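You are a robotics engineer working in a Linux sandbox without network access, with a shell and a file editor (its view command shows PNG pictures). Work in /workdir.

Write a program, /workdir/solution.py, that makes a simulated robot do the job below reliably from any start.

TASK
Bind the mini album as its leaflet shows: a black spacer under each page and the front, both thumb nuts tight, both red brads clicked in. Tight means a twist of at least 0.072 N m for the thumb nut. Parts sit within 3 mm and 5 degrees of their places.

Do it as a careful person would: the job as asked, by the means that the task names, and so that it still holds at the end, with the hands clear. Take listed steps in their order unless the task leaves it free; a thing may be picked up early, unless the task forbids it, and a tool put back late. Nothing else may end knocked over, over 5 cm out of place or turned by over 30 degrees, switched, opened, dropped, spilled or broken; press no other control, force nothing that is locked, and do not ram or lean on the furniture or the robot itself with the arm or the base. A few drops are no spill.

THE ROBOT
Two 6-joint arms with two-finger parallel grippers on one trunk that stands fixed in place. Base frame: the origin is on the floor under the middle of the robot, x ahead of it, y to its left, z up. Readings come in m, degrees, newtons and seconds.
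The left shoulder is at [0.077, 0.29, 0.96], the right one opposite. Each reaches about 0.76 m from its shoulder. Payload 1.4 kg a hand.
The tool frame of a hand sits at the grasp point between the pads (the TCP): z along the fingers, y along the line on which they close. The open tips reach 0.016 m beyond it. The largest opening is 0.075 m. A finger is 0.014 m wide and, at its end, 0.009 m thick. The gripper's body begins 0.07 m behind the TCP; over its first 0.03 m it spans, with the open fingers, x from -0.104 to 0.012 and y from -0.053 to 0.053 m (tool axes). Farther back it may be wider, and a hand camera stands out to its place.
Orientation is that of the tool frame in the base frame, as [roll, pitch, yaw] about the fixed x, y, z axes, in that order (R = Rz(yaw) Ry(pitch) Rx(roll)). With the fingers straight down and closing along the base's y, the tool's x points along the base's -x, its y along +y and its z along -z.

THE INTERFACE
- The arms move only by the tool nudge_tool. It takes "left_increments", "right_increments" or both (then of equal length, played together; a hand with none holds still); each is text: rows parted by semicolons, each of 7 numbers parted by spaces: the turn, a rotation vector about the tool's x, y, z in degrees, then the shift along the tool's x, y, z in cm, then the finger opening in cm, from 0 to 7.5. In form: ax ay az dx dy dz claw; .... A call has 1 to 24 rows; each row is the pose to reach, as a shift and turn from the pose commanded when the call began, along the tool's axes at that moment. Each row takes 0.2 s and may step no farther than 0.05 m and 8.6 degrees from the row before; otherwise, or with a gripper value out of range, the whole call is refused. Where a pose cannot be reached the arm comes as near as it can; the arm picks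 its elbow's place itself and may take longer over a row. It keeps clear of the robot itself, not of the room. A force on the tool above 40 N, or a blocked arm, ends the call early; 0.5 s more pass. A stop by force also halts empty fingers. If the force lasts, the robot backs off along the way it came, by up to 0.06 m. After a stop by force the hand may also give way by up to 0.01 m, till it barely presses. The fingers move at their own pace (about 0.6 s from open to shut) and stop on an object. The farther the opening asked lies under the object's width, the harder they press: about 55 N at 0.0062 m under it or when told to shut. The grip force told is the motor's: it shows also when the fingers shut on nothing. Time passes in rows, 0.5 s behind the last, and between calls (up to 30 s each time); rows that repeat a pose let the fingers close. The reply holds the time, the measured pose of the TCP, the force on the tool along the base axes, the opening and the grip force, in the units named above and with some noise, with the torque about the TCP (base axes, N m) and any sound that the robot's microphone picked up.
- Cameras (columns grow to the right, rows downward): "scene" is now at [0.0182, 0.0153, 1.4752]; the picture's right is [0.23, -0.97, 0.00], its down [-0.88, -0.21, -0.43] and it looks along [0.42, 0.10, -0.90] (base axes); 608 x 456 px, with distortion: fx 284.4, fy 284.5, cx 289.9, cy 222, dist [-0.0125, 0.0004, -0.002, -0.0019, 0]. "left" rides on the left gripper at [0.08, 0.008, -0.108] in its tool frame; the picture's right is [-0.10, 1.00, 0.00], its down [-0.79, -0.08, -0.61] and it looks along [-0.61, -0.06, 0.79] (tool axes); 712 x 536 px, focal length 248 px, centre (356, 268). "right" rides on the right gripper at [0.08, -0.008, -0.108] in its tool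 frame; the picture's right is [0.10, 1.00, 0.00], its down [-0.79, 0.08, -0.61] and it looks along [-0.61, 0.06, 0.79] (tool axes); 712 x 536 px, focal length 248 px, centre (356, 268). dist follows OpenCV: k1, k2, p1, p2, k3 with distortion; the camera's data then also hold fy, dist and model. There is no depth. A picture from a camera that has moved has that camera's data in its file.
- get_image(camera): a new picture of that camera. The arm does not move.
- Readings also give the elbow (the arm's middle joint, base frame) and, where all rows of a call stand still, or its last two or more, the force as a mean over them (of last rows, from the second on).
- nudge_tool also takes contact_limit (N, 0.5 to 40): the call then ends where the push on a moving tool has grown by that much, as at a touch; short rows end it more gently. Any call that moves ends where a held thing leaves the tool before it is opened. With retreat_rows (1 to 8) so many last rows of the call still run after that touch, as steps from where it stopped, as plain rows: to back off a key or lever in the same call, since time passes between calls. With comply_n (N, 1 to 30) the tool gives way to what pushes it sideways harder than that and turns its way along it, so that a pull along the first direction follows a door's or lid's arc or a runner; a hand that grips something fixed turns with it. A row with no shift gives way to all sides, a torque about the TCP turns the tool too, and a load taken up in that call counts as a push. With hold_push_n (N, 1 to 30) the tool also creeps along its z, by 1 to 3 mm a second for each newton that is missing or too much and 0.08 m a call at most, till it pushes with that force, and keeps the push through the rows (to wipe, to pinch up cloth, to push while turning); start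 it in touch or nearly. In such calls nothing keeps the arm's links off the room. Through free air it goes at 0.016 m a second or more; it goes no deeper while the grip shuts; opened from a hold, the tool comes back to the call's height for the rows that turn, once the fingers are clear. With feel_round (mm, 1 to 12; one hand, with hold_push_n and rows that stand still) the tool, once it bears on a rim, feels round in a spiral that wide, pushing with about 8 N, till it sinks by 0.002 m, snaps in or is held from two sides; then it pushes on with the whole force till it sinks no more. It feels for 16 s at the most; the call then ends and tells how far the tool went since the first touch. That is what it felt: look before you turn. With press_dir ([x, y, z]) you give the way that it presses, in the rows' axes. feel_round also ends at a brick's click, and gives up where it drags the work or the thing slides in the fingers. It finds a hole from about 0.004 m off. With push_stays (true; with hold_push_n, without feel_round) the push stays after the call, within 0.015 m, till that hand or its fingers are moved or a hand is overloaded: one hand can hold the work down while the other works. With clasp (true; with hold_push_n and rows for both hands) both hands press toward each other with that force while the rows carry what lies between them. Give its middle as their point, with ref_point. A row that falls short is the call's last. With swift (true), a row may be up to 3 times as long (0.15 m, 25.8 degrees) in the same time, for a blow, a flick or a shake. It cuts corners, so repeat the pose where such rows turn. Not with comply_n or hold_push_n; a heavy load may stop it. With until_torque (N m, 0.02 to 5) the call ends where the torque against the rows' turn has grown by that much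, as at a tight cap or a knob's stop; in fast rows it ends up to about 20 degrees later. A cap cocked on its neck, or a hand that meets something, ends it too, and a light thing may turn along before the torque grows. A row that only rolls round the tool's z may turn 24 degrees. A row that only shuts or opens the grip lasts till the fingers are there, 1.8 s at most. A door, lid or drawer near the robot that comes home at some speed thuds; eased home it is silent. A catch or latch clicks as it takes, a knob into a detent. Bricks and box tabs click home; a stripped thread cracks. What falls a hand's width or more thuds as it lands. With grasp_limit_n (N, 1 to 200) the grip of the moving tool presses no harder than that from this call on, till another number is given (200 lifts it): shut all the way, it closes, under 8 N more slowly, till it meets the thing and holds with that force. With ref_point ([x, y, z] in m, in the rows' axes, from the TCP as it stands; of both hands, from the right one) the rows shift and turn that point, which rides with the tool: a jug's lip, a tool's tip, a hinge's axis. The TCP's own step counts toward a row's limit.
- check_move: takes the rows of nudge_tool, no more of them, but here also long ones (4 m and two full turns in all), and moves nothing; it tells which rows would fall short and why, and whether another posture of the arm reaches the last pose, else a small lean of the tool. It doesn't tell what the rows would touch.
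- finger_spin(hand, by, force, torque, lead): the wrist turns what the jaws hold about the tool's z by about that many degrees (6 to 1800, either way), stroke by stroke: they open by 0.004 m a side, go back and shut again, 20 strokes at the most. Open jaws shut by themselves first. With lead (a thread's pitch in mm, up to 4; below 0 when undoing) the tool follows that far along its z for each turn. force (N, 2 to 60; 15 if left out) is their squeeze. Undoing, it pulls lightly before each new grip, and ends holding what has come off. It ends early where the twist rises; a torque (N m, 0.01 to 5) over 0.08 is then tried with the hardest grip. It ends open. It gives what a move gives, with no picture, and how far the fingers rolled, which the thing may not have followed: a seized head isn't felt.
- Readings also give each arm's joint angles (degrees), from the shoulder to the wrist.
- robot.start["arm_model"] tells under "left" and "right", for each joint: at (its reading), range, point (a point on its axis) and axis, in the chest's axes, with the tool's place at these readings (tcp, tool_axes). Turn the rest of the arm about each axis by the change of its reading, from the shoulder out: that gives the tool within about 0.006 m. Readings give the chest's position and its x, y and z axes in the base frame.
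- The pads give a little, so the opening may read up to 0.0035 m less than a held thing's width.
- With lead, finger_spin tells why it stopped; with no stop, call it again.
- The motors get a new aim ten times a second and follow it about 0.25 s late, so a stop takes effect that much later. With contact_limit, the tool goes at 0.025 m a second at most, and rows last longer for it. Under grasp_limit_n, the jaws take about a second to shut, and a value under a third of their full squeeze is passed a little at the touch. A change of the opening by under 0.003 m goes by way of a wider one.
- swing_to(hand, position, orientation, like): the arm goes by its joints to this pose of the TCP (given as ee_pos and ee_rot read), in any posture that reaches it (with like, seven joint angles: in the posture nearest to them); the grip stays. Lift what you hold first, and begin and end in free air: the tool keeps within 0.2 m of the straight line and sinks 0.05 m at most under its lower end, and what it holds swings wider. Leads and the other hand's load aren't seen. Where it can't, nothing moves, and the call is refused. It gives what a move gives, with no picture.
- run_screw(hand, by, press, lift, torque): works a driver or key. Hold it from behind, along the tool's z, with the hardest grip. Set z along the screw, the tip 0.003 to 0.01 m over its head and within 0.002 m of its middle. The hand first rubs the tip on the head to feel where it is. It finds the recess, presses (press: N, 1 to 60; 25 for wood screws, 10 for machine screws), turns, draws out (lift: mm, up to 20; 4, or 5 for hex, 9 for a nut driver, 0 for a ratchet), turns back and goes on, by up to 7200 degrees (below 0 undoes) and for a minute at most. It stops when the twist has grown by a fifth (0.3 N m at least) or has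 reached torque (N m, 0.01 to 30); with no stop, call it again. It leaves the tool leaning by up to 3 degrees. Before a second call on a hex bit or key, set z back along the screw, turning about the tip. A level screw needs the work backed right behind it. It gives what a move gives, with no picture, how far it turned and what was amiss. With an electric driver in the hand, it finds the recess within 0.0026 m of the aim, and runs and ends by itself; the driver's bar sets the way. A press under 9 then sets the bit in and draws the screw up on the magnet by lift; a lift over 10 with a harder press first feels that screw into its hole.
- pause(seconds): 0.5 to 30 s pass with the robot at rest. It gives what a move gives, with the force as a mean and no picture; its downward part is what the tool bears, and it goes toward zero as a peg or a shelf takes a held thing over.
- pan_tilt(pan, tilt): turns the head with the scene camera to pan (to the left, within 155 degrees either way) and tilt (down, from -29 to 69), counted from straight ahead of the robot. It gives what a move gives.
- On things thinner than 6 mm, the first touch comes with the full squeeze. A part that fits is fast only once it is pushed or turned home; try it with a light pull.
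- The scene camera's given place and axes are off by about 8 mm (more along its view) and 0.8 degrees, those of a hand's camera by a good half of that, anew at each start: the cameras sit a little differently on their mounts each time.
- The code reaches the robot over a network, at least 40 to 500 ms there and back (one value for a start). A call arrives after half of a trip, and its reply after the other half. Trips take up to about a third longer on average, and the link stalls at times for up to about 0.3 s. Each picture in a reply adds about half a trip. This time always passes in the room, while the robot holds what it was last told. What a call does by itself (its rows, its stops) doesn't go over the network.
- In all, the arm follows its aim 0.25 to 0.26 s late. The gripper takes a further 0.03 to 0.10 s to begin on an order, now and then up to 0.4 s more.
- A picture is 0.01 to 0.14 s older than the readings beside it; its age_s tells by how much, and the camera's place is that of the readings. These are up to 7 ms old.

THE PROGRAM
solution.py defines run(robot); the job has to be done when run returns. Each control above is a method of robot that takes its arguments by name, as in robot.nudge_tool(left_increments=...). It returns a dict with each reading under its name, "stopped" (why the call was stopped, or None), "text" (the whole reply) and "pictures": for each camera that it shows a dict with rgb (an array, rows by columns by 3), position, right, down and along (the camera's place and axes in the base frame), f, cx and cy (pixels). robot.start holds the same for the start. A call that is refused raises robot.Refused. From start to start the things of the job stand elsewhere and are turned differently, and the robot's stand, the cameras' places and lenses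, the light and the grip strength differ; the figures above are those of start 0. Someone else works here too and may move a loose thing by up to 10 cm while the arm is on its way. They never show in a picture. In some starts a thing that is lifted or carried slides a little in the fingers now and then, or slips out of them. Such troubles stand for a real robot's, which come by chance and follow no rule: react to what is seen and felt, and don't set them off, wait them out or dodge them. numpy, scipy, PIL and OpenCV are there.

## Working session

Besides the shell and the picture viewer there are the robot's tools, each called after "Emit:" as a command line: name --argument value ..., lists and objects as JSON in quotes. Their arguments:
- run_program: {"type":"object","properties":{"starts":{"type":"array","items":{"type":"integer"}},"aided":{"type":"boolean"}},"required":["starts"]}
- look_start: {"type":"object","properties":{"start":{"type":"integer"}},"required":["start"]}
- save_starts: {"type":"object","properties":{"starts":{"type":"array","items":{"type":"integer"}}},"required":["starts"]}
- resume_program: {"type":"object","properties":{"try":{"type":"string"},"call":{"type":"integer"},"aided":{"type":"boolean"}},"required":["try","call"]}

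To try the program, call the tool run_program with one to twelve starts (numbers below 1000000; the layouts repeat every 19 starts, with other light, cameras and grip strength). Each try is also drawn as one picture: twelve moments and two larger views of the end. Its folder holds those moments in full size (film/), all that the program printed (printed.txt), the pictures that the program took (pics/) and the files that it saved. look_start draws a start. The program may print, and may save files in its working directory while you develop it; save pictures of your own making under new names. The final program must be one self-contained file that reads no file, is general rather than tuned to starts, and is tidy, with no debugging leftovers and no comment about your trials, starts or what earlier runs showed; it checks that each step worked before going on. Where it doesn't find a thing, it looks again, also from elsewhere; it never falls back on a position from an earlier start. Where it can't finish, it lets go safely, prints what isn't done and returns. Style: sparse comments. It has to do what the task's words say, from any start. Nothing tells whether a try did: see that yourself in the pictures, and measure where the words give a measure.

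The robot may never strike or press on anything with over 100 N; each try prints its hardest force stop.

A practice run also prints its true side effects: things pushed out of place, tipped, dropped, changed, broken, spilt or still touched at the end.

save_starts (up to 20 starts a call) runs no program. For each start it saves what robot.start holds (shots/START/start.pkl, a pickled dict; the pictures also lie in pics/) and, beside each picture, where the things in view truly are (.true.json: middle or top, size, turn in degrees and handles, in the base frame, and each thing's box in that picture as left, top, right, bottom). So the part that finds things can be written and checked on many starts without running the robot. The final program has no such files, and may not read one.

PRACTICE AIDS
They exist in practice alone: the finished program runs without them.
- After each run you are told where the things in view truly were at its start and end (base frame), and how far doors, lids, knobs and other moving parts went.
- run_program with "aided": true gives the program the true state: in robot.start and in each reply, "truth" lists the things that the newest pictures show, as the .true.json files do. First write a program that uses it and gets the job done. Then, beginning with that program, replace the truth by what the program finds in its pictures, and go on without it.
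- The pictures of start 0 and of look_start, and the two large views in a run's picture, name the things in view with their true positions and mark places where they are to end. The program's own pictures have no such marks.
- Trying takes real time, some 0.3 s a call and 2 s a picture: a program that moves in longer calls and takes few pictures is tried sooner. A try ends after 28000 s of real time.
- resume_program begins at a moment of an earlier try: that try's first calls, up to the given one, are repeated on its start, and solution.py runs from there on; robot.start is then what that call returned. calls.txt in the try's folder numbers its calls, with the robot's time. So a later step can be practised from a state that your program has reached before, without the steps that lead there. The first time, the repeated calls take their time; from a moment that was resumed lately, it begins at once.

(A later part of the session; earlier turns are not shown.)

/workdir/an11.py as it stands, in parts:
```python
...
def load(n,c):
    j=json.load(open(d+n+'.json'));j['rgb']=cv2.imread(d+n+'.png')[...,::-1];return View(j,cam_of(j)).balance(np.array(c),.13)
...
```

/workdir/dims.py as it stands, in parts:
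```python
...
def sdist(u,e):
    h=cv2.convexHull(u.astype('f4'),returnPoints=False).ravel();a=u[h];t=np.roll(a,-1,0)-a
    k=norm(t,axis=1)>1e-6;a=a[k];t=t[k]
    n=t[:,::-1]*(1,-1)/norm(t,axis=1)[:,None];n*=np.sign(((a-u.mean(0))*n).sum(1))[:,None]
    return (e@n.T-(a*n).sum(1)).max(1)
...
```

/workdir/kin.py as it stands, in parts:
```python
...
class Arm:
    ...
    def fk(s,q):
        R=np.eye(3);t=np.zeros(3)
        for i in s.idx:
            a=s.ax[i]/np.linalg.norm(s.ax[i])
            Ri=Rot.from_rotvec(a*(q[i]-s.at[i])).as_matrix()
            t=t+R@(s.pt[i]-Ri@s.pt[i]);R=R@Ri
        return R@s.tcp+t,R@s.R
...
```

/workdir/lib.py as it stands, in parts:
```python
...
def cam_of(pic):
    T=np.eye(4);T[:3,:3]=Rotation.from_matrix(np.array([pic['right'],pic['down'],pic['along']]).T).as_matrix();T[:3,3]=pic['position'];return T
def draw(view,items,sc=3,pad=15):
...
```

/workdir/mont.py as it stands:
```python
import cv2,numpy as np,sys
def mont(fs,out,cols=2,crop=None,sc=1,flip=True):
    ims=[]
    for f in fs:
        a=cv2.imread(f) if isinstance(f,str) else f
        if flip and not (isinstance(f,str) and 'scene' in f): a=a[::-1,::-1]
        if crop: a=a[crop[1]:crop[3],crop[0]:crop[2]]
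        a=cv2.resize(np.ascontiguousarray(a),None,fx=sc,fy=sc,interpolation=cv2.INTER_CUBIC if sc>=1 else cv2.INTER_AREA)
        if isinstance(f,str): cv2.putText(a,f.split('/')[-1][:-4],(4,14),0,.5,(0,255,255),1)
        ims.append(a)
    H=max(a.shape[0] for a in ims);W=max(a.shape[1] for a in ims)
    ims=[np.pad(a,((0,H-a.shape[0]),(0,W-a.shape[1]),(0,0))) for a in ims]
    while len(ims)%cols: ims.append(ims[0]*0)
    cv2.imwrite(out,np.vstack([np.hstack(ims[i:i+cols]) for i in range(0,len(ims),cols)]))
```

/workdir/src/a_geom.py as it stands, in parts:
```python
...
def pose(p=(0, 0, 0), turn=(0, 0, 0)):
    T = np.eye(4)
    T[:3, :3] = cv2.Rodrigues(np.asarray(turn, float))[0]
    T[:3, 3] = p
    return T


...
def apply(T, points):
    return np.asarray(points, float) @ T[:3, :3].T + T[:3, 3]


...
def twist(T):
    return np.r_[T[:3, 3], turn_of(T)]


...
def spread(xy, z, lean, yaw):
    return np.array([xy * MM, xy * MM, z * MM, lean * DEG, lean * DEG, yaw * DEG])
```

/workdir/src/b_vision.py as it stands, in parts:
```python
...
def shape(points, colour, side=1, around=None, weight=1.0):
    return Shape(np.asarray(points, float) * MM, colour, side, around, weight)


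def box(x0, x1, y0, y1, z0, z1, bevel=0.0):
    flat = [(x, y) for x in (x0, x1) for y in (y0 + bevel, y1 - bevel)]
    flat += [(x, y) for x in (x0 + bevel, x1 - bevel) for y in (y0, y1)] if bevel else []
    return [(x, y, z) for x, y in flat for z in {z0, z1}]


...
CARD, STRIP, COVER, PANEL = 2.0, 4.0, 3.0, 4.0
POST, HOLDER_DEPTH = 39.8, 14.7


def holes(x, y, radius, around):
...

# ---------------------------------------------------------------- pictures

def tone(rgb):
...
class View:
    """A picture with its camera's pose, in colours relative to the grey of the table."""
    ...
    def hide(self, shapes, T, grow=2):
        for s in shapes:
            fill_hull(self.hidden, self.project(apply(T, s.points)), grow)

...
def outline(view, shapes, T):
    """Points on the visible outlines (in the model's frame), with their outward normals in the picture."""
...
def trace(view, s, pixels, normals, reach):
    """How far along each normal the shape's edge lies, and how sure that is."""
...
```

```bash
cd /workdir; cat runs/003_start0/solution.py | head -90; cat > an12.py <<'E'
from lib import *
LOG,PICS,M=pickle.load(open('runs/003_start0/log.pkl','rb'))
print(LOG[5]); print({k:(v if k!='rgb' else 0) for k,v in (PICS[0].items() if isinstance(PICS[0],dict) else enumerate(PICS[0]))} if 0 else type(PICS[0]), len(PICS))
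E
python3 an12.py; cat an10.py an11.py | head -90
```

```text
import numpy as np, time, pickle
from scipy.spatial.transform import Rotation as Rot
def down(yaw,tilt=0):
    return (Rot.from_euler('z',yaw,degrees=True)*Rot.from_euler('y',-tilt,degrees=True)).as_matrix()@np.diag([-1.,1,-1])
def run(robot):
    S=dict(robot.start); LOG=[]; PICS=[]
    def pose(h): return np.array(S[h+'_ee_pos']),Rot.from_euler('xyz',S[h+'_ee_rot'],degrees=True).as_matrix()
    C={h:pose(h) for h in ('left','right')}
    def go(h,p,R,g=7.5,tag='',hold=1):
        p0,R0=C[h]
        d=R0.T@(np.array(p)-p0); w=Rot.from_matrix(R0.T@R).as_rotvec()*180/np.pi
        n=int(max(np.linalg.norm(d)/.03,np.linalg.norm(w)/7,0))+1
        rows=[np.r_[w*k/n,d*100*k/n,g] for k in range(1,n+1)]
        rows+=[rows[-1]]*hold
        r=robot.nudge_tool(**{h+'_increments':';'.join(' '.join('%.4f'%x for x in r) for r in rows)})
        S.update(r); C[h]=(np.array(p),R)
        LOG.append(dict(h=h,tag=tag,cmd=C[h],pose=pose(h),q=S[h+'_joint angles'],f=S[h+'_wrist_force'],t=S['t'],stopped=r['stopped']))
        return r
    def pic(h,tag=''):
        r=robot.get_image(camera=h)
        PICS.append(dict(h=h,tag=tag,pic=r['pictures'][h],pose=pose(h),q=S[h+'_joint angles'],w=S[h+'_gripper_width'],cmd=C[h]))
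    A=np.array([.377,-.026,0])
    for h,o,s in (('right','left',1),('left','right',-1)):
        go(o,(.28,.33*s,1.0),down(0))
        go(h,A+[0,0,.92],down(45*s))
        for (dx,dy,z,y,t) in [(0,0,.88,45,0),(0,0,.83,45,0),(-.03,.02,.84,0,0),(0,0,.84,-45,0),(.02,.02,.85,-45,-15),(0,0,.83,-45,25),(0,0,.84,45,25),(.02,-.02,.85,45,-15),(0,0,.84,90,0),(0,0,.83,135,0),(0,0,.86,135,20),(-0.03,0.0,.83,45,0)]:
            go(h,A+[dx,dy*s,z],down(y*s,t),tag='view'); pic(h,'view')
        R=down(-45); p=A+[0,0,.83]
        go(h,p,R)
        for ax in range(3):
            for sg in (1,-1):
                e=np.eye(3)[ax]*sg
                go(h,p+e*.015,R); go(h,p,R,tag='hyst'); pic(h,'hyst')
        for ax in range(3):
            for k in list(range(1,7))+list(range(5,-7,-1))+list(range(-5,1)):
                go(h,p+np.eye(3)[ax]*.0015*k,R,tag='step%d'%ax,hold=0)
        for ax in range(3):
            for k in list(range(1,5))+list(range(3,-5,-1))+list(range(-3,1)):
                go(h,p,Rot.from_rotvec(np.eye(3)[ax]*np.radians(.5*k)).as_matrix()@R,tag='turn%d'%ax,hold=0)
        go(h,(.3,-.1*s,.95),down(0,50))
        for g in (7.5,5.8,3.5,1.6,0):
            go(h,(.3,-.1*s,.95),down(0,50),g=g,hold=3); pic(h,'grip')
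        go(h,(.3,-.2*s,.97),down(0,0))
    pickle.dump((LOG,PICS,robot.start['arm_model']),open('log.pkl','wb'))
{'h': 'right', 'tag': 'view', 'cmd': (array([ 0.38, -0.03,  0.84]), array([[-0.71,  0.71,  0.  ],
       [ 0.71,  0.71,  0.  ],
       [ 0.  ,  0.  , -1.  ]])), 'pose': (array([ 0.38, -0.03,  0.84]), array([[-0.71,  0.7 , -0.  ],
       [ 0.7 ,  0.71, -0.  ],
       [-0.  , -0.01, -1.  ]])), 'q': [35.1, 39.4, 0.0, 84.3, 56.7, 90.1, 79.8], 'f': [1.6, 0.9, -1.5], 't': 11.5, 'stopped': None}
<class 'dict'> 46
from lib import *
OUT=pickle.load(open('cal.pkl','rb'))
LOG,PICS,M=pickle.load(open(f'runs/003_start0/log.pkl','rb'))
O=[o for o in OUT if o[0]==0 and o[1]=='left'];P=[p for p in PICS if p['h']=='left']
ims=[]
for i in range(12):
    o=O[i];p=P[i];R=o[3][1]
    print(i,p['q'],R.T@(p['pic']['position']-o[3][0])*1000,p['pic']['age_s'])
    if i in (5,6,7):
        v=View(p['pic'],o[7]);ims.append(draw(v,[(back_model()+posts(0),o[7]@o[5])],2))
mont(ims,'v/a.png',3)
from dims import *
d='runs/002_start0/pics/'
def load(n,c):
    j=json.load(open(d+n+'.json'));j['rgb']=cv2.imread(d+n+'.png')[...,::-1];return View(j,cam_of(j)).balance(np.array(c),.13)
ims=[]
def rect(v,T,r=(80,45),s=4):
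    X,Y=np.meshgrid(np.arange(-r[0],r[0],1/s),np.arange(r[1],-r[1],-1/s))
    o=np.clip(v.sample(v.project(apply(T,np.dstack([X,Y,0*X])*MM)))[0][...,::-1]*125,0,255).astype('u1')
    for x in range(-r[0],r[0],10): cv2.line(o,((x+r[0])*s,0),((x+r[0])*s,8),(0,255,255)); cv2.putText(o,str(x),((x+r[0])*s-8,20),0,.35,(0,255,255))
    return o
for n,m,c,y in [('015_left',spacer_model(),(.412,.16,.762),38),('026_right',page_model('cream'),(.514,-.134,.76),58),('013_left',front_model(),(.328,.275,.761),-45),('010_left',page_model('blue'),(.259,.115,.76),-143)]:
    v=load(n,c);sc,T=search(v,m,np.array(c),.03,(y+np.arange(-9,10,3))*DEG)[0]
    f=fit(v,m,T,spread(6,8,5,4),(10,8,6,4,3,2,1.5));print(n,sc,f.score,twist(inv(level(c,y*DEG))@f.T)/spread(1,1,1,1))
    if n=='015_left':ims.append(rect(v,f.T@pose((0,0,-.004))))
    ims.append(draw(v,[(m,f.T)],2))
def block(l=40,w=12.5,h=10,r=7.4,hh=8,top=10.3,x=25): return [shape(box(-l,l,-w,w,-h,0),'pine')]+[shape(lathe(s*x,0,[(r,0),(r,hh),(r*.6,top)]),'red') for s in(-1,1)]
def nut(r=9,hh=11.5,top=13.5,r2=.6): return [shape(lathe(0,0,[(r,0),(r,hh),(r*r2,top)]),'brass')]
B=[];N=[]
for n in ('028_right','030_right','026_right','008_left'):
    c=np.array((.637,-.031,.755));v=load(n,c)
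    if 'right' in n: v.camera=moved(v.camera,(0,0,-.005))
    sc,T=search(v,block(),c,.05,(-58+np.arange(-9,10,3))*DEG)[0]
    f=fit(v,block(),T,spread(6,8,2,4),(10,8,6,4,3,2,1.5));print(n,sc,f.score,twist(inv(level(c,-58*DEG))@f.T)/spread(1,1,1,1));B.append([v,f.T,spread(6,8,2,4)])
    if 'right' in n:
      for c2 in ((.578,-.046,.745),(.683,-.138,.745)):
        T=f.T@inv(level(c,-58*DEG))@level(c2,0);g=fit(v,nut(),T,spread(3,1,.5,.1),(10,8,6,4,3,2,1.5));N.append([v,g.T,spread(3,.5,.3,.1)]);print('nut',g.score,twist(inv(T)@g.T)/spread(1,1,1,1))
P=refine(lambda **k:block(**k),dict(l=40,w=12.5,h=10,r=7.4,hh=8,top=10.3),B[:2],3)
Q=refine(lambda **k:nut(r=9,**k),dict(hh=11.5,top=13.5,r2=.6),N,3)
ims+=[draw(b[0],[(block(**P),b[1])],3) for b in B[:2]]+[draw(b[0],[(nut(**Q),b[1])],5) for b in N[2:3]]
mont(ims,'v/a.png',3)
```

```bash
cd /workdir; cat > an12.py <<'E'
from lib import *
from kin import Arm
LOG,PICS,M=pickle.load(open('runs/003_start0/log.pkl','rb'))
for p in PICS[:23]:
    T=np.eye(4);T[:3,3],T[:3,:3]=p['pose'];C=inv(T)@cam_of(p['pic'])
    if p is PICS[0]: C0=C;print(np.round(C,4).tolist())
    a=Arm(M[p['h']]);F=np.eye(4);F[:3,3],F[:3,:3]=a.fk(np.radians(p['q']))
    print(p['tag'],twist(C@inv(C0))/spread(1,1,1,1),C[:3,3]/MM,p['pic']['age_s'],twist(inv(F)@T)/spread(1,1,1,1))
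for s in range(0,19,3):
    d=pickle.load(open(f'shots/{s}/start.pkl','rb'))
    for h in ('left','right'):
        T=np.eye(4);T[:3,:3]=Rotation.from_euler('xyz',d[h+'_ee_rot'],degrees=True).as_matrix();T[:3,3]=d[h+'_ee_pos']
        C=inv(T)@cam_of(d['pictures'][h]);print(s,h,twist(C)/spread(1,1,1,1),d['pictures'][h]['f'],d['chest position'],d['chest axes'][0],d['head pan, tilt'])
E
python3 an12.py; cat an7.py | head -50
```

```text
[[0.0985, -0.7868, -0.6093, 0.0801], [0.9951, 0.0776, 0.0606, -0.0076], [-0.0004, -0.6123, 0.7906, -0.107], [0.0, 0.0, 0.0, 1.0]]
view [ 0.  0. -0. -0.  0. -0.] [  80.07   -7.56 -107.02] 0.047 [ 0.22 -0.2  -0.46 -0.02  0.    0.1 ]
view [ 0.12 -0.03 -0.28 -0.    0.04  0.08] [  80.12   -7.49 -107.36] 0.036 [ 0.14  0.08 -0.25 -0.03  0.   -0.1 ]
view [ 0.54 -0.39 -0.16  0.04  0.08  0.08] [  80.48   -7.77 -107.29] 0.031 [-0.02 -0.07 -0.14 -0.   -0.02  0.  ]
view [-0.5  -0.72 -0.12  0.03 -0.07  0.04] [  79.72   -8.18 -107.05] 0.049 [ 0.13  0.16 -0.36 -0.01  0.03  0.1 ]
view [ 0.11 -0.65 -0.09  0.08  0.05  0.  ] [  80.08   -8.07 -107.2 ] 0.037 [ 0.46  0.03  0.14 -0.05  0.01  0.02]
view [ 0.7  -0.65 -0.42  0.06  0.04  0.01] [  80.69   -8.08 -107.51] 0.046 [-0.25 -0.13  0.25  0.    0.    0.09]
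view [ 0.41  0.22 -0.54  0.04  0.15  0.1 ] [  80.21   -7.12 -107.77] 0.037 [-0.09  0.08  0.05  0.01 -0.04 -0.09]
view [ 0.05  0.05 -0.11 -0.04  0.04 -0.02] [  80.04   -7.61 -107.18] 0.037 [-0.32  0.09  0.19  0.05 -0.07  0.03]
view [-0.45  0.33  0.18 -0.03 -0.03  0.08] [  79.69   -7.18 -106.8 ] 0.042 [ 0.23 -0.13 -0.03 -0.02  0.04  0.03]
view [-0.64 -0.13 -0.35 -0.01 -0.04  0.08] [  79.52   -7.6  -107.31] 0.05 [-0.16 -0.29 -0.19  0.09  0.01 -0.01]
view [-0.34  0.13 -0.17 -0.03 -0.04  0.04] [  79.82   -7.44 -107.13] 0.025 [0.01 0.24 0.03 0.01 0.04 0.02]
view [ 0.34 -0.05 -0.39 -0.03  0.07  0.08] [  80.28   -7.55 -107.52] 0.024 [0.14 0.08 0.29 0.01 0.   0.01]
hyst [ 0.35 -1.1  -0.33  0.11  0.    0.02] [  80.42   -8.44 -107.36] 0.031 [ 0.25 -0.26  0.34  0.04  0.02  0.02]
hyst [ 0.13 -0.83 -0.13  0.1   0.03  0.03] [  80.14   -8.17 -107.21] 0.044 [-0.14 -0.2   0.14  0.03 -0.01  0.11]
hyst [ 0.01 -0.87 -0.34  0.03 -0.    0.02] [  80.09   -8.37 -107.36] 0.023 [-0.15  0.01 -0.02  0.04  0.    0.11]
hyst [-0.01 -0.76 -0.32  0.02  0.08  0.05] [  79.91   -8.22 -107.46] 0.026 [ 0.58  0.04 -0.34  0.03 -0.08 -0.09]
hyst [-0.1  -0.92 -0.05  0.06  0.08  0.08] [  79.84   -8.27 -107.18] 0.028 [ 0.04 -0.04  0.21  0.03 -0.07  0.01]
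hyst [ 0.21 -0.58  0.05  0.01 -0.02  0.06] [  80.33   -8.03 -106.94] 0.051 [-0.34  0.31 -0.32 -0.05  0.    0.01]
grip [ 0.63 -0.37 -0.7   0.01  0.01  0.04] [  80.68   -7.85 -107.74] 0.026 [-0.04  0.08 -0.07  0.01  0.04 -0.02]
grip [ 0.4  -0.36 -0.99  0.04  0.    0.06] [  80.48   -7.77 -108.01] 0.037 [ 0.29  0.17 -0.07 -0.06  0.03 -0.01]
grip [ 0.6  -0.31 -1.21  0.04  0.09  0.06] [  80.51   -7.72 -108.36] 0.034 [ 0.56  0.16  0.1  -0.04 -0.01 -0.03]
grip [ 0.45 -0.39 -1.2  -0.    0.02  0.03] [  80.48   -7.91 -108.25] 0.045 [ 0.63 -0.14  0.16  0.06  0.09 -0.03]
grip [ 0.74 -0.34 -0.97  0.06  0.05  0.08] [  80.74   -7.69 -108.07] 0.032 [-0.05 -0.11 -0.07  0.    0.04 -0.06]
0 left [  79.24    7.23 -106.74  -28.38  -31.36   91.72] 248.2 [0.0001, -0.0, 0.96] [1.0, 0.0002, 0.0] [13.4, 64.4]
0 right [  80.49   -7.65 -107.31  -30.53  -27.74   81.1 ] 248.2 [0.0001, -0.0, 0.96] [1.0, 0.0002, 0.0] [13.4, 64.4]
3 left [  80.47    7.71 -106.93  -28.37  -31.38   91.84] 248.2 [0.0, 0.0, 0.9599] [1.0, 0.0, 0.0] [7.5, 63.6]
3 right [  79.7    -7.6  -107.17  -30.51  -27.74   81.14] 248.2 [0.0, 0.0, 0.9599] [1.0, 0.0, 0.0] [7.5, 63.6]
6 left [  79.35    8.34 -106.89  -28.56  -31.37   91.77] 248.2 [0.0001, 0.0002, 0.96] [1.0, 0.0002, 0.0] [-1.7, 64.5]
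6 right [  79.92   -8.25 -107.49  -30.56  -27.71   81.1 ] 248.2 [0.0001, 0.0002, 0.96] [1.0, 0.0002, 0.0] [-1.7, 64.5]
9 left [  79.71    7.05 -106.59  -28.42  -31.46   91.64] 248.2 [0.0, 0.0001, 0.9601] [1.0, 0.0002, 0.0] [0.8, 63.9]
9 right [  80.31   -7.19 -106.93  -30.56  -27.81   81.02] 248.2 [0.0, 0.0001, 0.9601] [1.0, 0.0002, 0.0] [0.8, 63.9]
12 left [  80.53    8.42 -106.6   -28.43  -31.45   91.75] 248.2 [-0.0, 0.0002, 0.96] [1.0, 0.0002, 0.0] [-2.0, 64.1]
12 right [  79.     -7.68 -106.96  -30.52  -27.78   81.05] 248.2 [-0.0, 0.0002, 0.96] [1.0, 0.0002, 0.0] [-2.0, 64.1]
15 left [  79.87    7.13 -107.05  -28.45  -31.35   91.79] 248.2 [-0.0, -0.0, 0.9601] [1.0, 0.0, 0.0] [5.1, 63.9]
15 right [  79.7    -7.26 -107.36  -30.58  -27.79   81.1 ] 248.2 [-0.0, -0.0, 0.9601] [1.0, 0.0, 0.0] [5.1, 63.9]
18 left [  80.06    7.13 -106.51  -28.43  -31.4    91.87] 248.2 [-0.0001, -0.0001, 0.9601] [1.0, 0.0, 0.0] [11.7, 63.5]
18 right [  80.18   -7.19 -107.11  -30.58  -27.69   81.17] 248.2 [-0.0001, -0.0001, 0.9601] [1.0, 0.0, 0.0] [11.7, 63.5]
from lib import *
import time
A=level((.377,-.026,.760),-45*DEG)
ims=[];OUT=[]
for s in (0,3):
  LOG,PICS,M=pickle.load(open(f'runs/003_start{s}/log.pkl','rb'))
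  for i,p in enumerate(PICS):
    if p['tag']=='grip':continue
    t=time.time()
    v=View(p['pic'],cam_of(p['pic']))
    if i%23==0:
        mx=np.max([q['pic']['rgb'].mean(2) for q in PICS if q['h']==p['h'] and q['w']>.07],0); hid=cv2.dilate((mx<88).astype('u1'),np.ones((3,3)))
    v.hidden=hid.copy(); v.balance(A[:3,3],.15)
    sc,T=search(v,back_model(),A[:3,3],.04,np.arange(-57,-32,3)*DEG)[0]
    m=back_model()+posts(0)
    f=fit(v,m,T,spread(6,8,5,4),(12,10,8,6,4,3,2,1.5))
    f=fit(v,m,f.T,spread(6,8,5,4))
    print(s,p['h'],p['tag'],round(sc,2),round(f.score,2),f.seen,twist(inv(A)@f.T)/spread(1,1,1,1),round(time.time()-t,2))
    OUT.append((s,p['h'],p['tag'],p['pose'],p['q'],inv(v.camera)@f.T,f.info,v.camera,M))
    if s==0 and i in (1,3,6,9,24,26): ims.append(draw(v,[(m,f.T)]))
mont(ims,'v/a.png',3)
pickle.dump(OUT,open('cal.pkl','wb'))
```

```bash
cd /workdir; cat > an13.py <<'E'
from lib import *
LOG,PICS,M=pickle.load(open('runs/003_start0/log.pkl','rb'))
def finger_shapes(width):
    out=[]
    for s in (-1,1):
        for part in ([(7,0,16),(7,3.3,16),(-7,0,16),(-7,3.3,16),(7,0,-11),(7,7.5,-11),(-14,0,-11),(-14,7.5,-11)],
                     [(7,0,-11),(7,7.5,-11),(-14,0,-11),(-14,7.5,-11),(12,0,-58),(12,26,-58),(2,29,-49),(-55,0,-47),(-55,20,-47),(-55,0,-58),(-55,20,-58)]):
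            p=np.array(part,float);p[:,1]=s*(p[:,1]+width/2/MM);out.append(shape(p,'black'))
    out.append(shape(box(-100,20,-50,50,-100,-58),'black'))
    return out
ims=[]
for p in [PICS[i] for i in (3,18,19,21,26,44)]:
    T=np.eye(4);T[:3,3],T[:3,:3]=p['pose'];v=View(p['pic'],inv(T)@cam_of(p['pic']))
    v.hide(finger_shapes(p['w']),np.eye(4),0)
    ims.append(draw(v,[],1));print(p['w'])
mont(ims,'v/a.png',3,sc=.8)
E
python3 an13.py
```

```text
0.075
0.075
0.058
0.0162
0.075
0.0159
```

View /workdir/v/a.png

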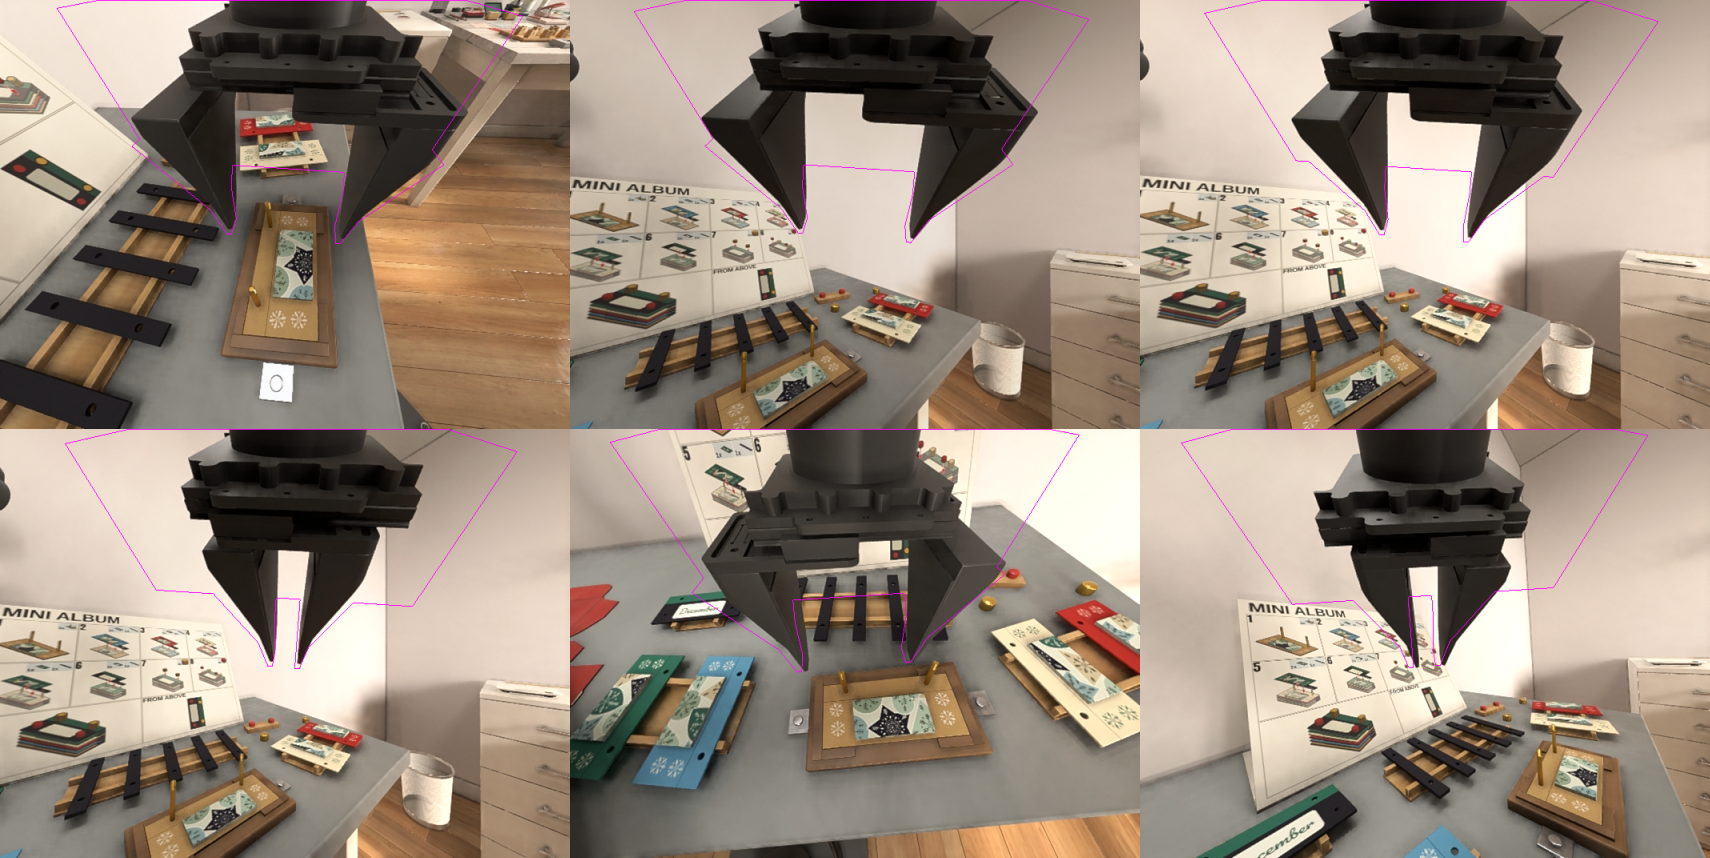

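```bash
cd /workdir; grep -l -i "apex\|argmin\|argmax" an*.py; cat an8.py; cat dims.py; ls runs/002_start0/pics | grep png | tr '\n' ' '; cat runs/002_start0/calls.txt | head -8 | cut -c1-200
```

```text
from dims import *
OUT=pickle.load(open('cal.pkl','rb'));items=[];k=0
for s in (0,3):
  LOG,PICS,M=pickle.load(open(f'runs/003_start{s}/log.pkl','rb'))
  for i,p in enumerate(PICS):
    if p['tag']=='grip':continue
    o=OUT[k];k+=1
    if i%23==0:
        mx=np.max([q['pic']['rgb'].mean(2) for q in PICS if q['h']==p['h'] and q['w']>.07],0); hid=cv2.dilate((mx<88).astype('u1'),np.ones((3,3)))
    if p['tag']!='view' or (s,i)==(0,29):continue
    v=View(p['pic'],o[7]);v.hidden=hid.copy();T=o[7]@o[5];v.balance(T[:3,3],.15);v.raw=None
    items.append([v,T])
def build(hx,hy,h0,h1,bv,bx,by,px,py0,py1,pz,qx,qy,r,top,rt,ch):
    hold=box(-hx,hx,-hy,hy,h0+bv,h1-bv,bv)+box(-hx+bv,hx-bv,-hy+bv,hy-bv,h0,h1)
    return [shape(hold,'walnut'),shape(box(-bx,bx,-by,by,0,0),'kraft'),shape(box(-px,px,py0,py1,0,pz),'photo',-1,'kraft',.5)]+[shape(lathe(s*qx,qy,[(r,0),(r,top-ch),(rt,top)]),'brass',weight=2) for s in(-1,1)]
P=dict(hx=78,hy=43,h0=-15,h1=-3,bv=1.5,by=29,px=34,py0=-25,py1=9,pz=4,qx=40,qy=21,r=2.2,top=39,rt=1.2,ch=2)
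P=refine(lambda **k:build(bx=62.5,**k),P,items,4)
ims=[]
for j in (5,6,10,17,28,29,30,33):
    v,T=items[j]
    for sx in (-1,1):
        u=v.project(apply(T,[sx*.04,.021,.034])).astype(int);ims.append(np.clip(v.rgb[u[1]-18:u[1]+18,u[0]-12:u[0]+12,::-1]*125,0,255).astype('u1'))
mont(ims,'v/a.png',8,sc=7)
from lib import *
from scipy.sparse import lil_matrix
def sdist(u,e):
    h=cv2.convexHull(u.astype('f4'),returnPoints=False).ravel();a=u[h];t=np.roll(a,-1,0)-a
    k=norm(t,axis=1)>1e-6;a=a[k];t=t[k]
    n=t[:,::-1]*(1,-1)/norm(t,axis=1)[:,None];n*=np.sign(((a-u.mean(0))*n).sum(1))[:,None]
    return (e@n.T-(a*n).sum(1)).max(1)
def refine(build,P,items,its=3):
    # items: [view,T]
    keys=list(P);x=np.array([P[k] for k in keys],float);x0=x.copy()
    for it in range(its):
        m=build(**dict(zip(keys,x)));H=np.eye(len(x))*.3;g=.3*(x0-x);rs=[]
        ms=[build(**dict(zip(keys,x+.05*d))) for d in np.eye(len(x))]
        for I in items:
            v,T=I[:2];f=fit(v,m,T,spread(6,8,5,4) if len(I)<3 else I[2],(3,2,1.5));I[1]=f.T;C=inv(v.camera)@f.T
            E=[]
            for s,p,n in outline(v,m,C):
                if len(p)<3:continue
                u=v.pixels(apply(C,p));o,w=trace(v,s,u,n,2);E.append(([i for i,a in enumerate(m) if a is s][0],u+o[:,None]*n,w*s.weight))
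            res=lambda mm,CC:np.concatenate([sdist(v.pixels(apply(CC,mm[i].points)),e) for i,e,w in E])
            r=res(m,C);w=np.concatenate([e[2] for e in E])*np.maximum(1-(r/2)**2,0)**2
            Jp=np.stack([res(m,C@pose(d[:3],d[3:]))-r for d in np.eye(6)*1e-5],1)/1e-5
            Jx=np.stack([res(a,C)-r for a in ms],1)/.05
            A=Jp.T@(Jp*w[:,None])+np.diag((spread(6,8,5,4) if len(I)<3 else I[2])**-2.);B=Jp.T@(Jx*w[:,None])
            H+=Jx.T@(Jx*w[:,None])-B.T@inv(A)@B;g+=-Jx.T@(w*r)+B.T@inv(A)@(Jp.T@(w*r));rs.append(np.sqrt(np.average(r*r,weights=w)))
        x+=np.linalg.solve(H,g)
        print(round(np.mean(rs),3),{k:round(float(a),2) for k,a in zip(keys,x)})
    return dict(zip(keys,x))
000_left.png 000_right.png 000_scene.png 003_left.png 006_left.png 008_left.png 010_left.png 013_left.png 015_left.png 019_right.png 021_right.png 023_right.png 026_right.png 028_right.png 030_right.png 031_scene.png 1 2.2 s nudge_tool
2 4.4 s nudge_tool
3 4.4 s get_image
4 5.8 s nudge_tool
5 5.9 s get_image
6 7.5 s nudge_tool
7 7.6 s get_image
8 10.0 s nudge_tool
```

```bash
cd /workdir; python3 - <<'E'
s=open('src/b_vision.py').read()
s=s.replace('''# ---------------------------------------------------------------- pictures
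''','''def gripper_model(width):
    """Fingers, body and camera in the tool frame."""
    waist = box(-14, 7, 0, 7.5, -11, -11)
    knuckle = box(-55, -55, 0, 20, -60, -47) + box(2, 12, 0, 27, -68, -58) + [(2, 31, -50)]
    fingers = [shape((np.array(part) + (0, width / 2 / MM, 0)) * (1, s, 1), 'black')
               for part in (box(-7, 7, 0, 3.3, TIP, TIP) + waist, waist + knuckle) for s in (-1, 1)]
    return fingers + [shape(box(-104, 14, -53, 53, -100, -70), 'black')]


# ---------------------------------------------------------------- pictures
''')
s=s.replace("POST, HOLDER_DEPTH = 39.8, 14.7\n","POST, HOLDER_DEPTH = 39.8, 14.7\nTIP = 16.0\n")
s=s.replace('''def box(x0''','''def placed(shapes, T, weight=1.0):
    return [s._replace(points=apply(T, s.points), weight=s.weight * weight) for s in shapes]


def box(x0''')
s=s.replace('"""Fingers, body and camera in the tool frame."""','"""Fingers and body in the tool frame."""')
s+='''

def fit_mount(views, mount, width):
    """The camera's true seat on the hand, from the fingertips: they alone are dark in all the views."""
    bright = np.max([cv2.GaussianBlur(v.raw.mean(2), (0, 0), .6) for v in views], axis=0)
    side = width / 2 + 1.65 * MM
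    tips = np.array([(7 * MM, s * side, TIP * MM) for s in (-1, 1)])

    def pixels(points, x):
        return views[0].pixels(apply(inv(mount @ pose(x[:3], x[3:])), points))

    found = []
    for tip, root in zip(pixels(tips, np.zeros(6)), pixels(tips * (1, 1.03, -.3), np.zeros(6))):
        along = (tip - root) / norm(tip - root)
        a, b = np.mgrid[-36:24:.25, -30:30:.25]
        grid = tip + a[..., None] * along + b[..., None] * along[::-1] * (1, -1)
        patch = cv2.remap(bright, grid.astype(np.float32), None, cv2.INTER_LINEAR)
        dark = patch < (np.percentile(patch, 5) + np.percentile(patch, 40)) / 2
        labels = cv2.connectedComponents(dark.astype(np.uint8))[1]
        finger = labels == np.bincount(labels[:20].ravel(), dark[:20].ravel()).argmax()
        found.append(grid[finger & (a > a[finger].max() - .6)].mean(0))
    sigma = spread(5, 5, .4, .4)
    x = least_squares(lambda x: np.r_[(pixels(tips, x) - found).ravel() / .4, x / sigma], np.zeros(6), x_scale=sigma).x
    return mount @ pose(x[:3], x[3:])
'''
open('src/b_vision.py','w').write(s)
E
cat > an13.py <<'E'
from lib import *
ims=[]
for s in (0,3):
  LOG,PICS,M=pickle.load(open(f'runs/003_start{s}/log.pkl','rb'))
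  for h in ('right','left'):
    P=[p for p in PICS if p['h']==h];p=P[0]
    T=np.eye(4);T[:3,3],T[:3,:3]=p['pose'];m0=inv(T)@cam_of(p['pic'])
    for idx in ((0,1,2,3),(4,5,6,7,8),(0,3,5,9,10),(2,4,9,11)):
        m=fit_mount([View(P[i]['pic'],m0) for i in idx],m0,.075);print(s,h,twist(inv(m0)@m)/spread(1,1,1,1))
    for p in (P[3],P[21]):
        v=View(p['pic'],m);v.hide(gripper_model(p['w']),np.eye(4),0);ims.append(draw(v,[],1)[220:,130:560])
mont(ims,'v/a.png',4)
E
python3 an13.py
```

```text
0 right [ 1.04 -3.65  2.48  0.06  0.02 -0.09]
0 right [ 0.99 -3.34  2.66  0.05  0.02 -0.07]
0 right [ 1.   -3.49  2.43  0.06  0.04 -0.23]
0 right [ 1.2  -3.46  3.13  0.06  0.04 -0.17]
0 left [ 3.56 -0.8  -5.56  0.03  0.05  0.06]
0 left [ 4.5  -0.74 -9.28  0.01  0.1  -0.31]
0 left [ 3.33 -0.8  -6.12  0.03  0.05  0.02]
0 left [ 3.02 -0.69 -6.87  0.02  0.06 -0.12]
3 right [-4.24  0.39 -1.45 -0.   -0.07 -0.04]
3 right [-4.39  0.72 -2.2  -0.01 -0.09  0.13]
3 right [-4.39  0.49 -2.28 -0.01 -0.08  0.03]
3 right [-4.32  0.59 -1.97 -0.   -0.06 -0.06]
3 left [ 2.96  0.45 -2.03  0.01  0.02  0.22]
3 left [ 3.05  0.42 -2.53  0.01  0.03  0.16]
3 left [ 3.03  0.45 -2.33  0.01  0.03  0.18]
3 left [ 2.99  0.35 -2.53  0.01  0.03  0.12]
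```

View /workdir/v/a.png

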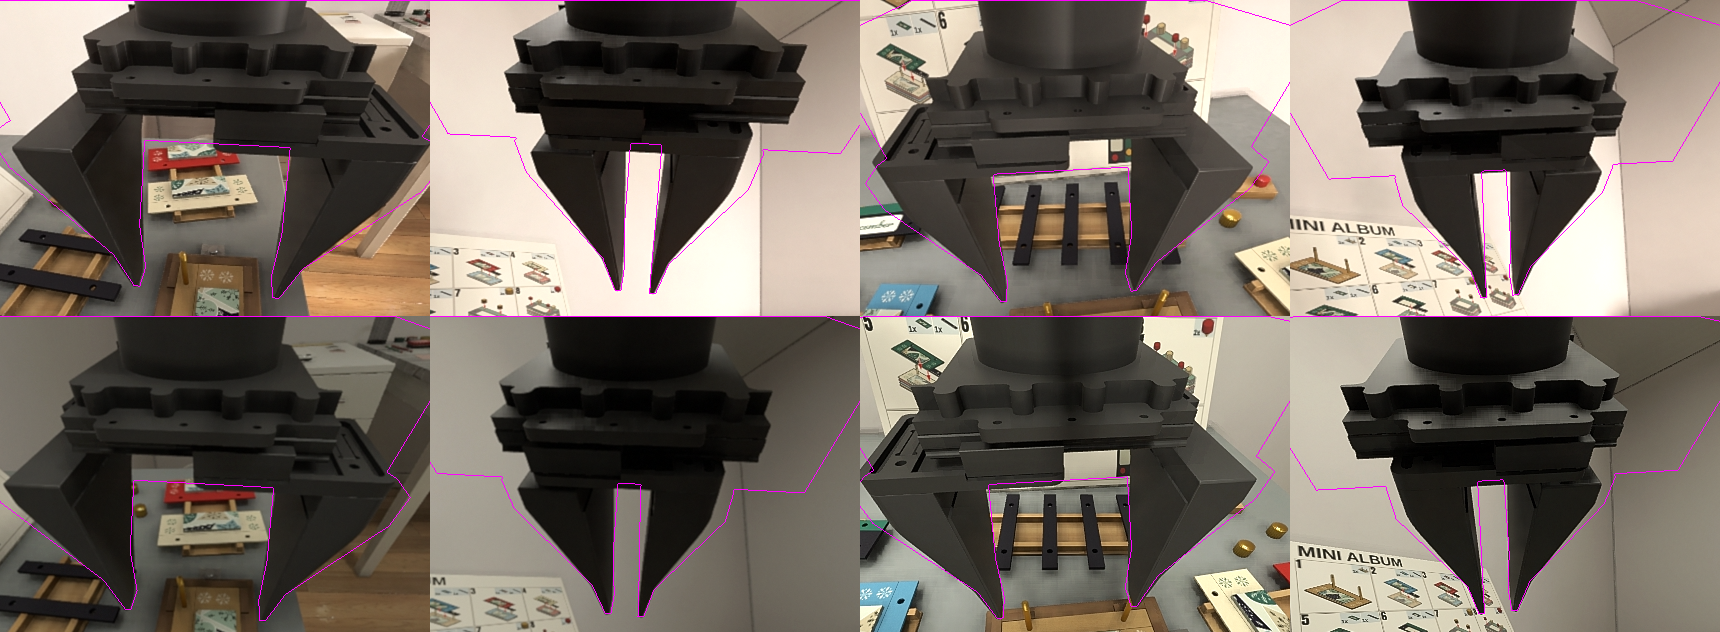

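```bash
cd /workdir; cat > an13.py <<'E'
from lib import *
ims=[]
LOG,PICS,M=pickle.load(open(f'runs/003_start0/log.pkl','rb'))
for i in (18,41):
    p=PICS[i];a=p['pic']['rgb'][...,::-1][215:420,160:560].astype(float)
    ims.append((255*(a/255)**.6).astype('u1'))
mont(ims,'v/a.png',1,sc=3)
E
python3 an13.py
```

```text
(no output)
```

View /workdir/v/a.png

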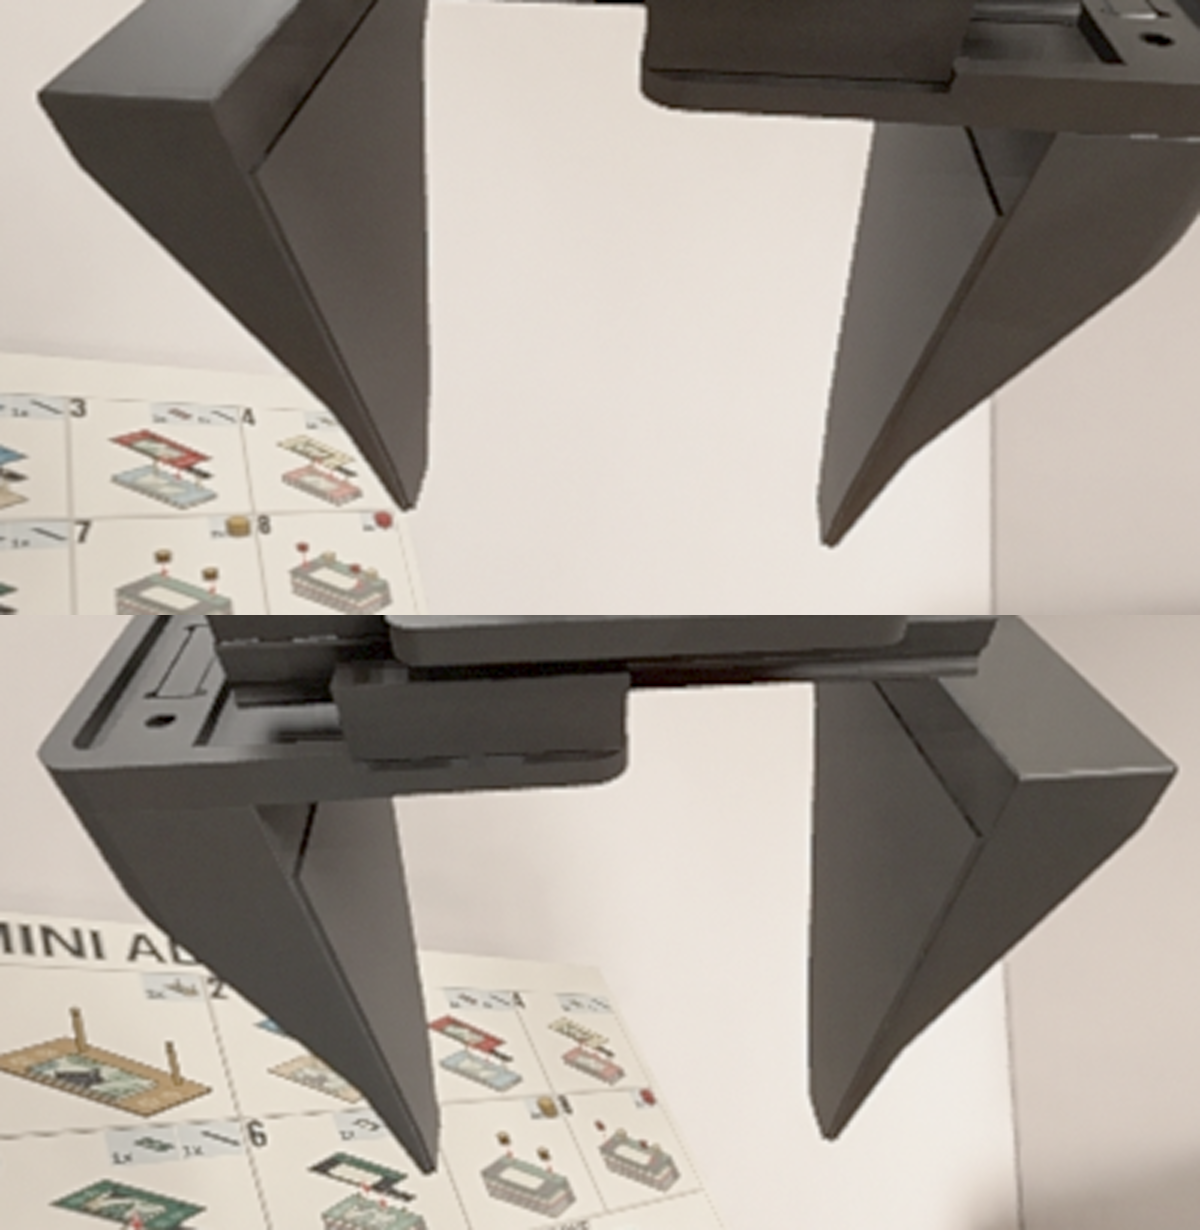

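```bash
cd /workdir; cat > an14.py <<'E'
from dims import *
def tips(width,a=6.5,t=3.,wf=7.,wb=-14.,wt=7.5,g=0.,zb=16.,tb=3.):
    part=np.array([(a,0,16),(a,t,16),(-a,0,zb),(-a,tb,zb)]+box(wb,wf,0,wt,-11,-11))
    knuckle=np.array(box(-16,9,-1,9,-9,-9)+box(-55,12,-1,27,-68,-47))
    return [shape((p+(0,width/2/MM+g,0))*(1,s,1),'black',side) for p,side in((part,1),(knuckle,0)) for s in(-1,1)]
C=[]
for s in (0,3):
  LOG,PICS,M=pickle.load(open(f'runs/003_start{s}/log.pkl','rb'))
  for h in ('right','left'):
    P=[p for p in PICS if p['h']==h];p=P[0]
    T=np.eye(4);T[:3,3],T[:3,:3]=p['pose'];m0=inv(T)@cam_of(p['pic'])
    m=fit_mount([View(P[i]['pic'],m0) for i in (0,3,5,9,10)],m0,.075)
    V=[(View(p['pic'],m0),p['w']) for p in P if p['tag']=='grip' and p['w']>.01]
    C.append([V,twist(m0@inv(m)),m0,P])
keys=dict(a=6.5,t=3.,wf=7.,wb=-14.,wt=7.5,g=0.,zb=16.);x0=np.array(list(keys.values()));x=x0.copy();n=len(x)
for it in range(5):
    E=[]
    for k,(V,d,m0,_) in enumerate(C):
        for v,w in V:
            m=tips(w,*x);Cc=inv(m0)@pose(d[:3],d[3:])
            for s,p,nn in outline(v,m,Cc):
                u=v.pixels(apply(Cc,p));o,sure=trace(v,s,u,nn,3 if it<3 else 1.5);E.append((k,v,w,[i for i,a in enumerate(m) if a is s][0],u+o[:,None]*nn,sure))
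    def res(z):
        out=[sdist(v.pixels(apply(inv(C[k][2])@pose(z[n+6*k:n+6*k+3],z[n+6*k+3:n+6*k+6]),tips(w,*z[:n])[i].points)),e)*su/.5 for k,v,w,i,e,su in E]
        pr=[twist(inv(C[k][2])@pose(z[n+6*k:n+6*k+3],z[n+6*k+3:n+6*k+6])@C[k][2])/spread(5,5,.4,.4) for k in range(4)]
        return np.concatenate(out+pr+[(z[:n]-x0)/1.])
    sc=np.r_[np.ones(n),np.tile(spread(1,1,.3,.3),4)]
    r=least_squares(lambda y:res(y*sc),np.r_[x,np.concatenate([c[1] for c in C])]/sc,loss='soft_l1',diff_step=None,max_nfev=12);z=r.x*sc
    x=z[:n]
    for k in range(4):C[k][1]=z[n+6*k:n+6*k+6]
    print(dict(zip(keys,x.round(2))),np.median(abs(r.fun))*.5)
ims=[]
for V,d,m0,P in C:
    print('mount',twist(inv(m0)@inv(pose(d[:3],d[3:]))@m0)/spread(1,1,1,1))
    for idx in ((0,1,2,3),(4,5,6,7,8),(0,3,5,9,10),(2,4,9,11)):
        v=View(dict(P[0]['pic'],rgb=np.mean([P[i]['pic']['rgb'] for i in idx],0)),m0)
        m=placed(tips(.075,*x),inv(m0));f=fit(v,m,m0,spread(5,5,.4,.4),(14,12,10,7,5,3,2,1.5))
        print('   ',twist(inv(f.T)@m0)/spread(1,1,1,1),round(f.score,2))
    ims.append(draw(v,[(m,f.T)],4))
mont(ims,'v/a.png',2)
E
python3 an14.py
```

```text
{'a': np.float64(5.58), 't': np.float64(2.57), 'wf': np.float64(5.71), 'wb': np.float64(-27.6), 'wt': np.float64(7.37), 'g': np.float64(0.25), 'zb': np.float64(15.53)} 0.16801637200612163
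{'a': np.float64(5.86), 't': np.float64(2.6), 'wf': np.float64(6.11), 'wb': np.float64(-27.72), 'wt': np.float64(7.18), 'g': np.float64(0.2), 'zb': np.float64(16.15)} 0.11669601195680457
{'a': np.float64(5.91), 't': np.float64(2.62), 'wf': np.float64(6.16), 'wb': np.float64(-27.41), 'wt': np.float64(7.18), 'g': np.float64(0.21), 'zb': np.float64(16.21)} 0.11305011464810377
{'a': np.float64(5.89), 't': np.float64(2.63), 'wf': np.float64(6.21), 'wb': np.float64(-27.29), 'wt': np.float64(7.17), 'g': np.float64(0.2), 'zb': np.float64(16.1)} 0.10712075473853133
{'a': np.float64(5.89), 't': np.float64(2.63), 'wf': np.float64(6.23), 'wb': np.float64(-27.24), 'wt': np.float64(7.17), 'g': np.float64(0.2), 'zb': np.float64(16.08)} 0.11101979041029608
mount [ 0.78 -2.54  5.62  0.1   0.02  0.01]
    [ 0.78 -2.48  5.47  0.04  0.01 -0.01] 1.0
    [ 0.82 -2.46  5.45  0.05 -0.01 -0.04] 1.0
    [ 0.8  -2.54  5.45  0.02  0.01 -0.06] 1.0
    [ 0.79 -2.47  5.44  0.05  0.   -0.02] 1.0
mount [ 3.53 -0.49 -2.32 -0.19  0.16  0.05]
    [ 3.76  0.05 -2.48 -0.04  0.06  0.02] 1.0
    [ 3.93 -0.03 -2.46 -0.06  0.    0.01] 1.0
    [ 3.8   0.06 -2.49 -0.04  0.04 -0.02] 1.0
    [ 3.78  0.1  -2.53 -0.04  0.06 -0.02] 1.0
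mount [-4.12  0.97  0.66 -0.17 -0.29  0.16]
    [-4.7   1.4   0.4  -0.07 -0.06  0.14] 1.0
    [-4.68  1.35  0.64 -0.06 -0.05  0.17] 1.0
    [-4.71  1.3   0.61 -0.06 -0.04  0.15] 1.0
    [-4.63  1.36  0.59 -0.06 -0.07  0.16] 1.0
mount [3.04 1.8  1.43 0.18 0.13 0.08]
    [ 3.16  1.4   1.32 -0.01  0.1   0.1 ] 1.0
    [ 3.17  1.37  1.33 -0.02  0.09  0.1 ] 1.0
    [ 3.16  1.38  1.33 -0.01  0.1   0.11] 1.0
    [ 3.16  1.4   1.33 -0.01  0.1   0.1 ] 1.0
```

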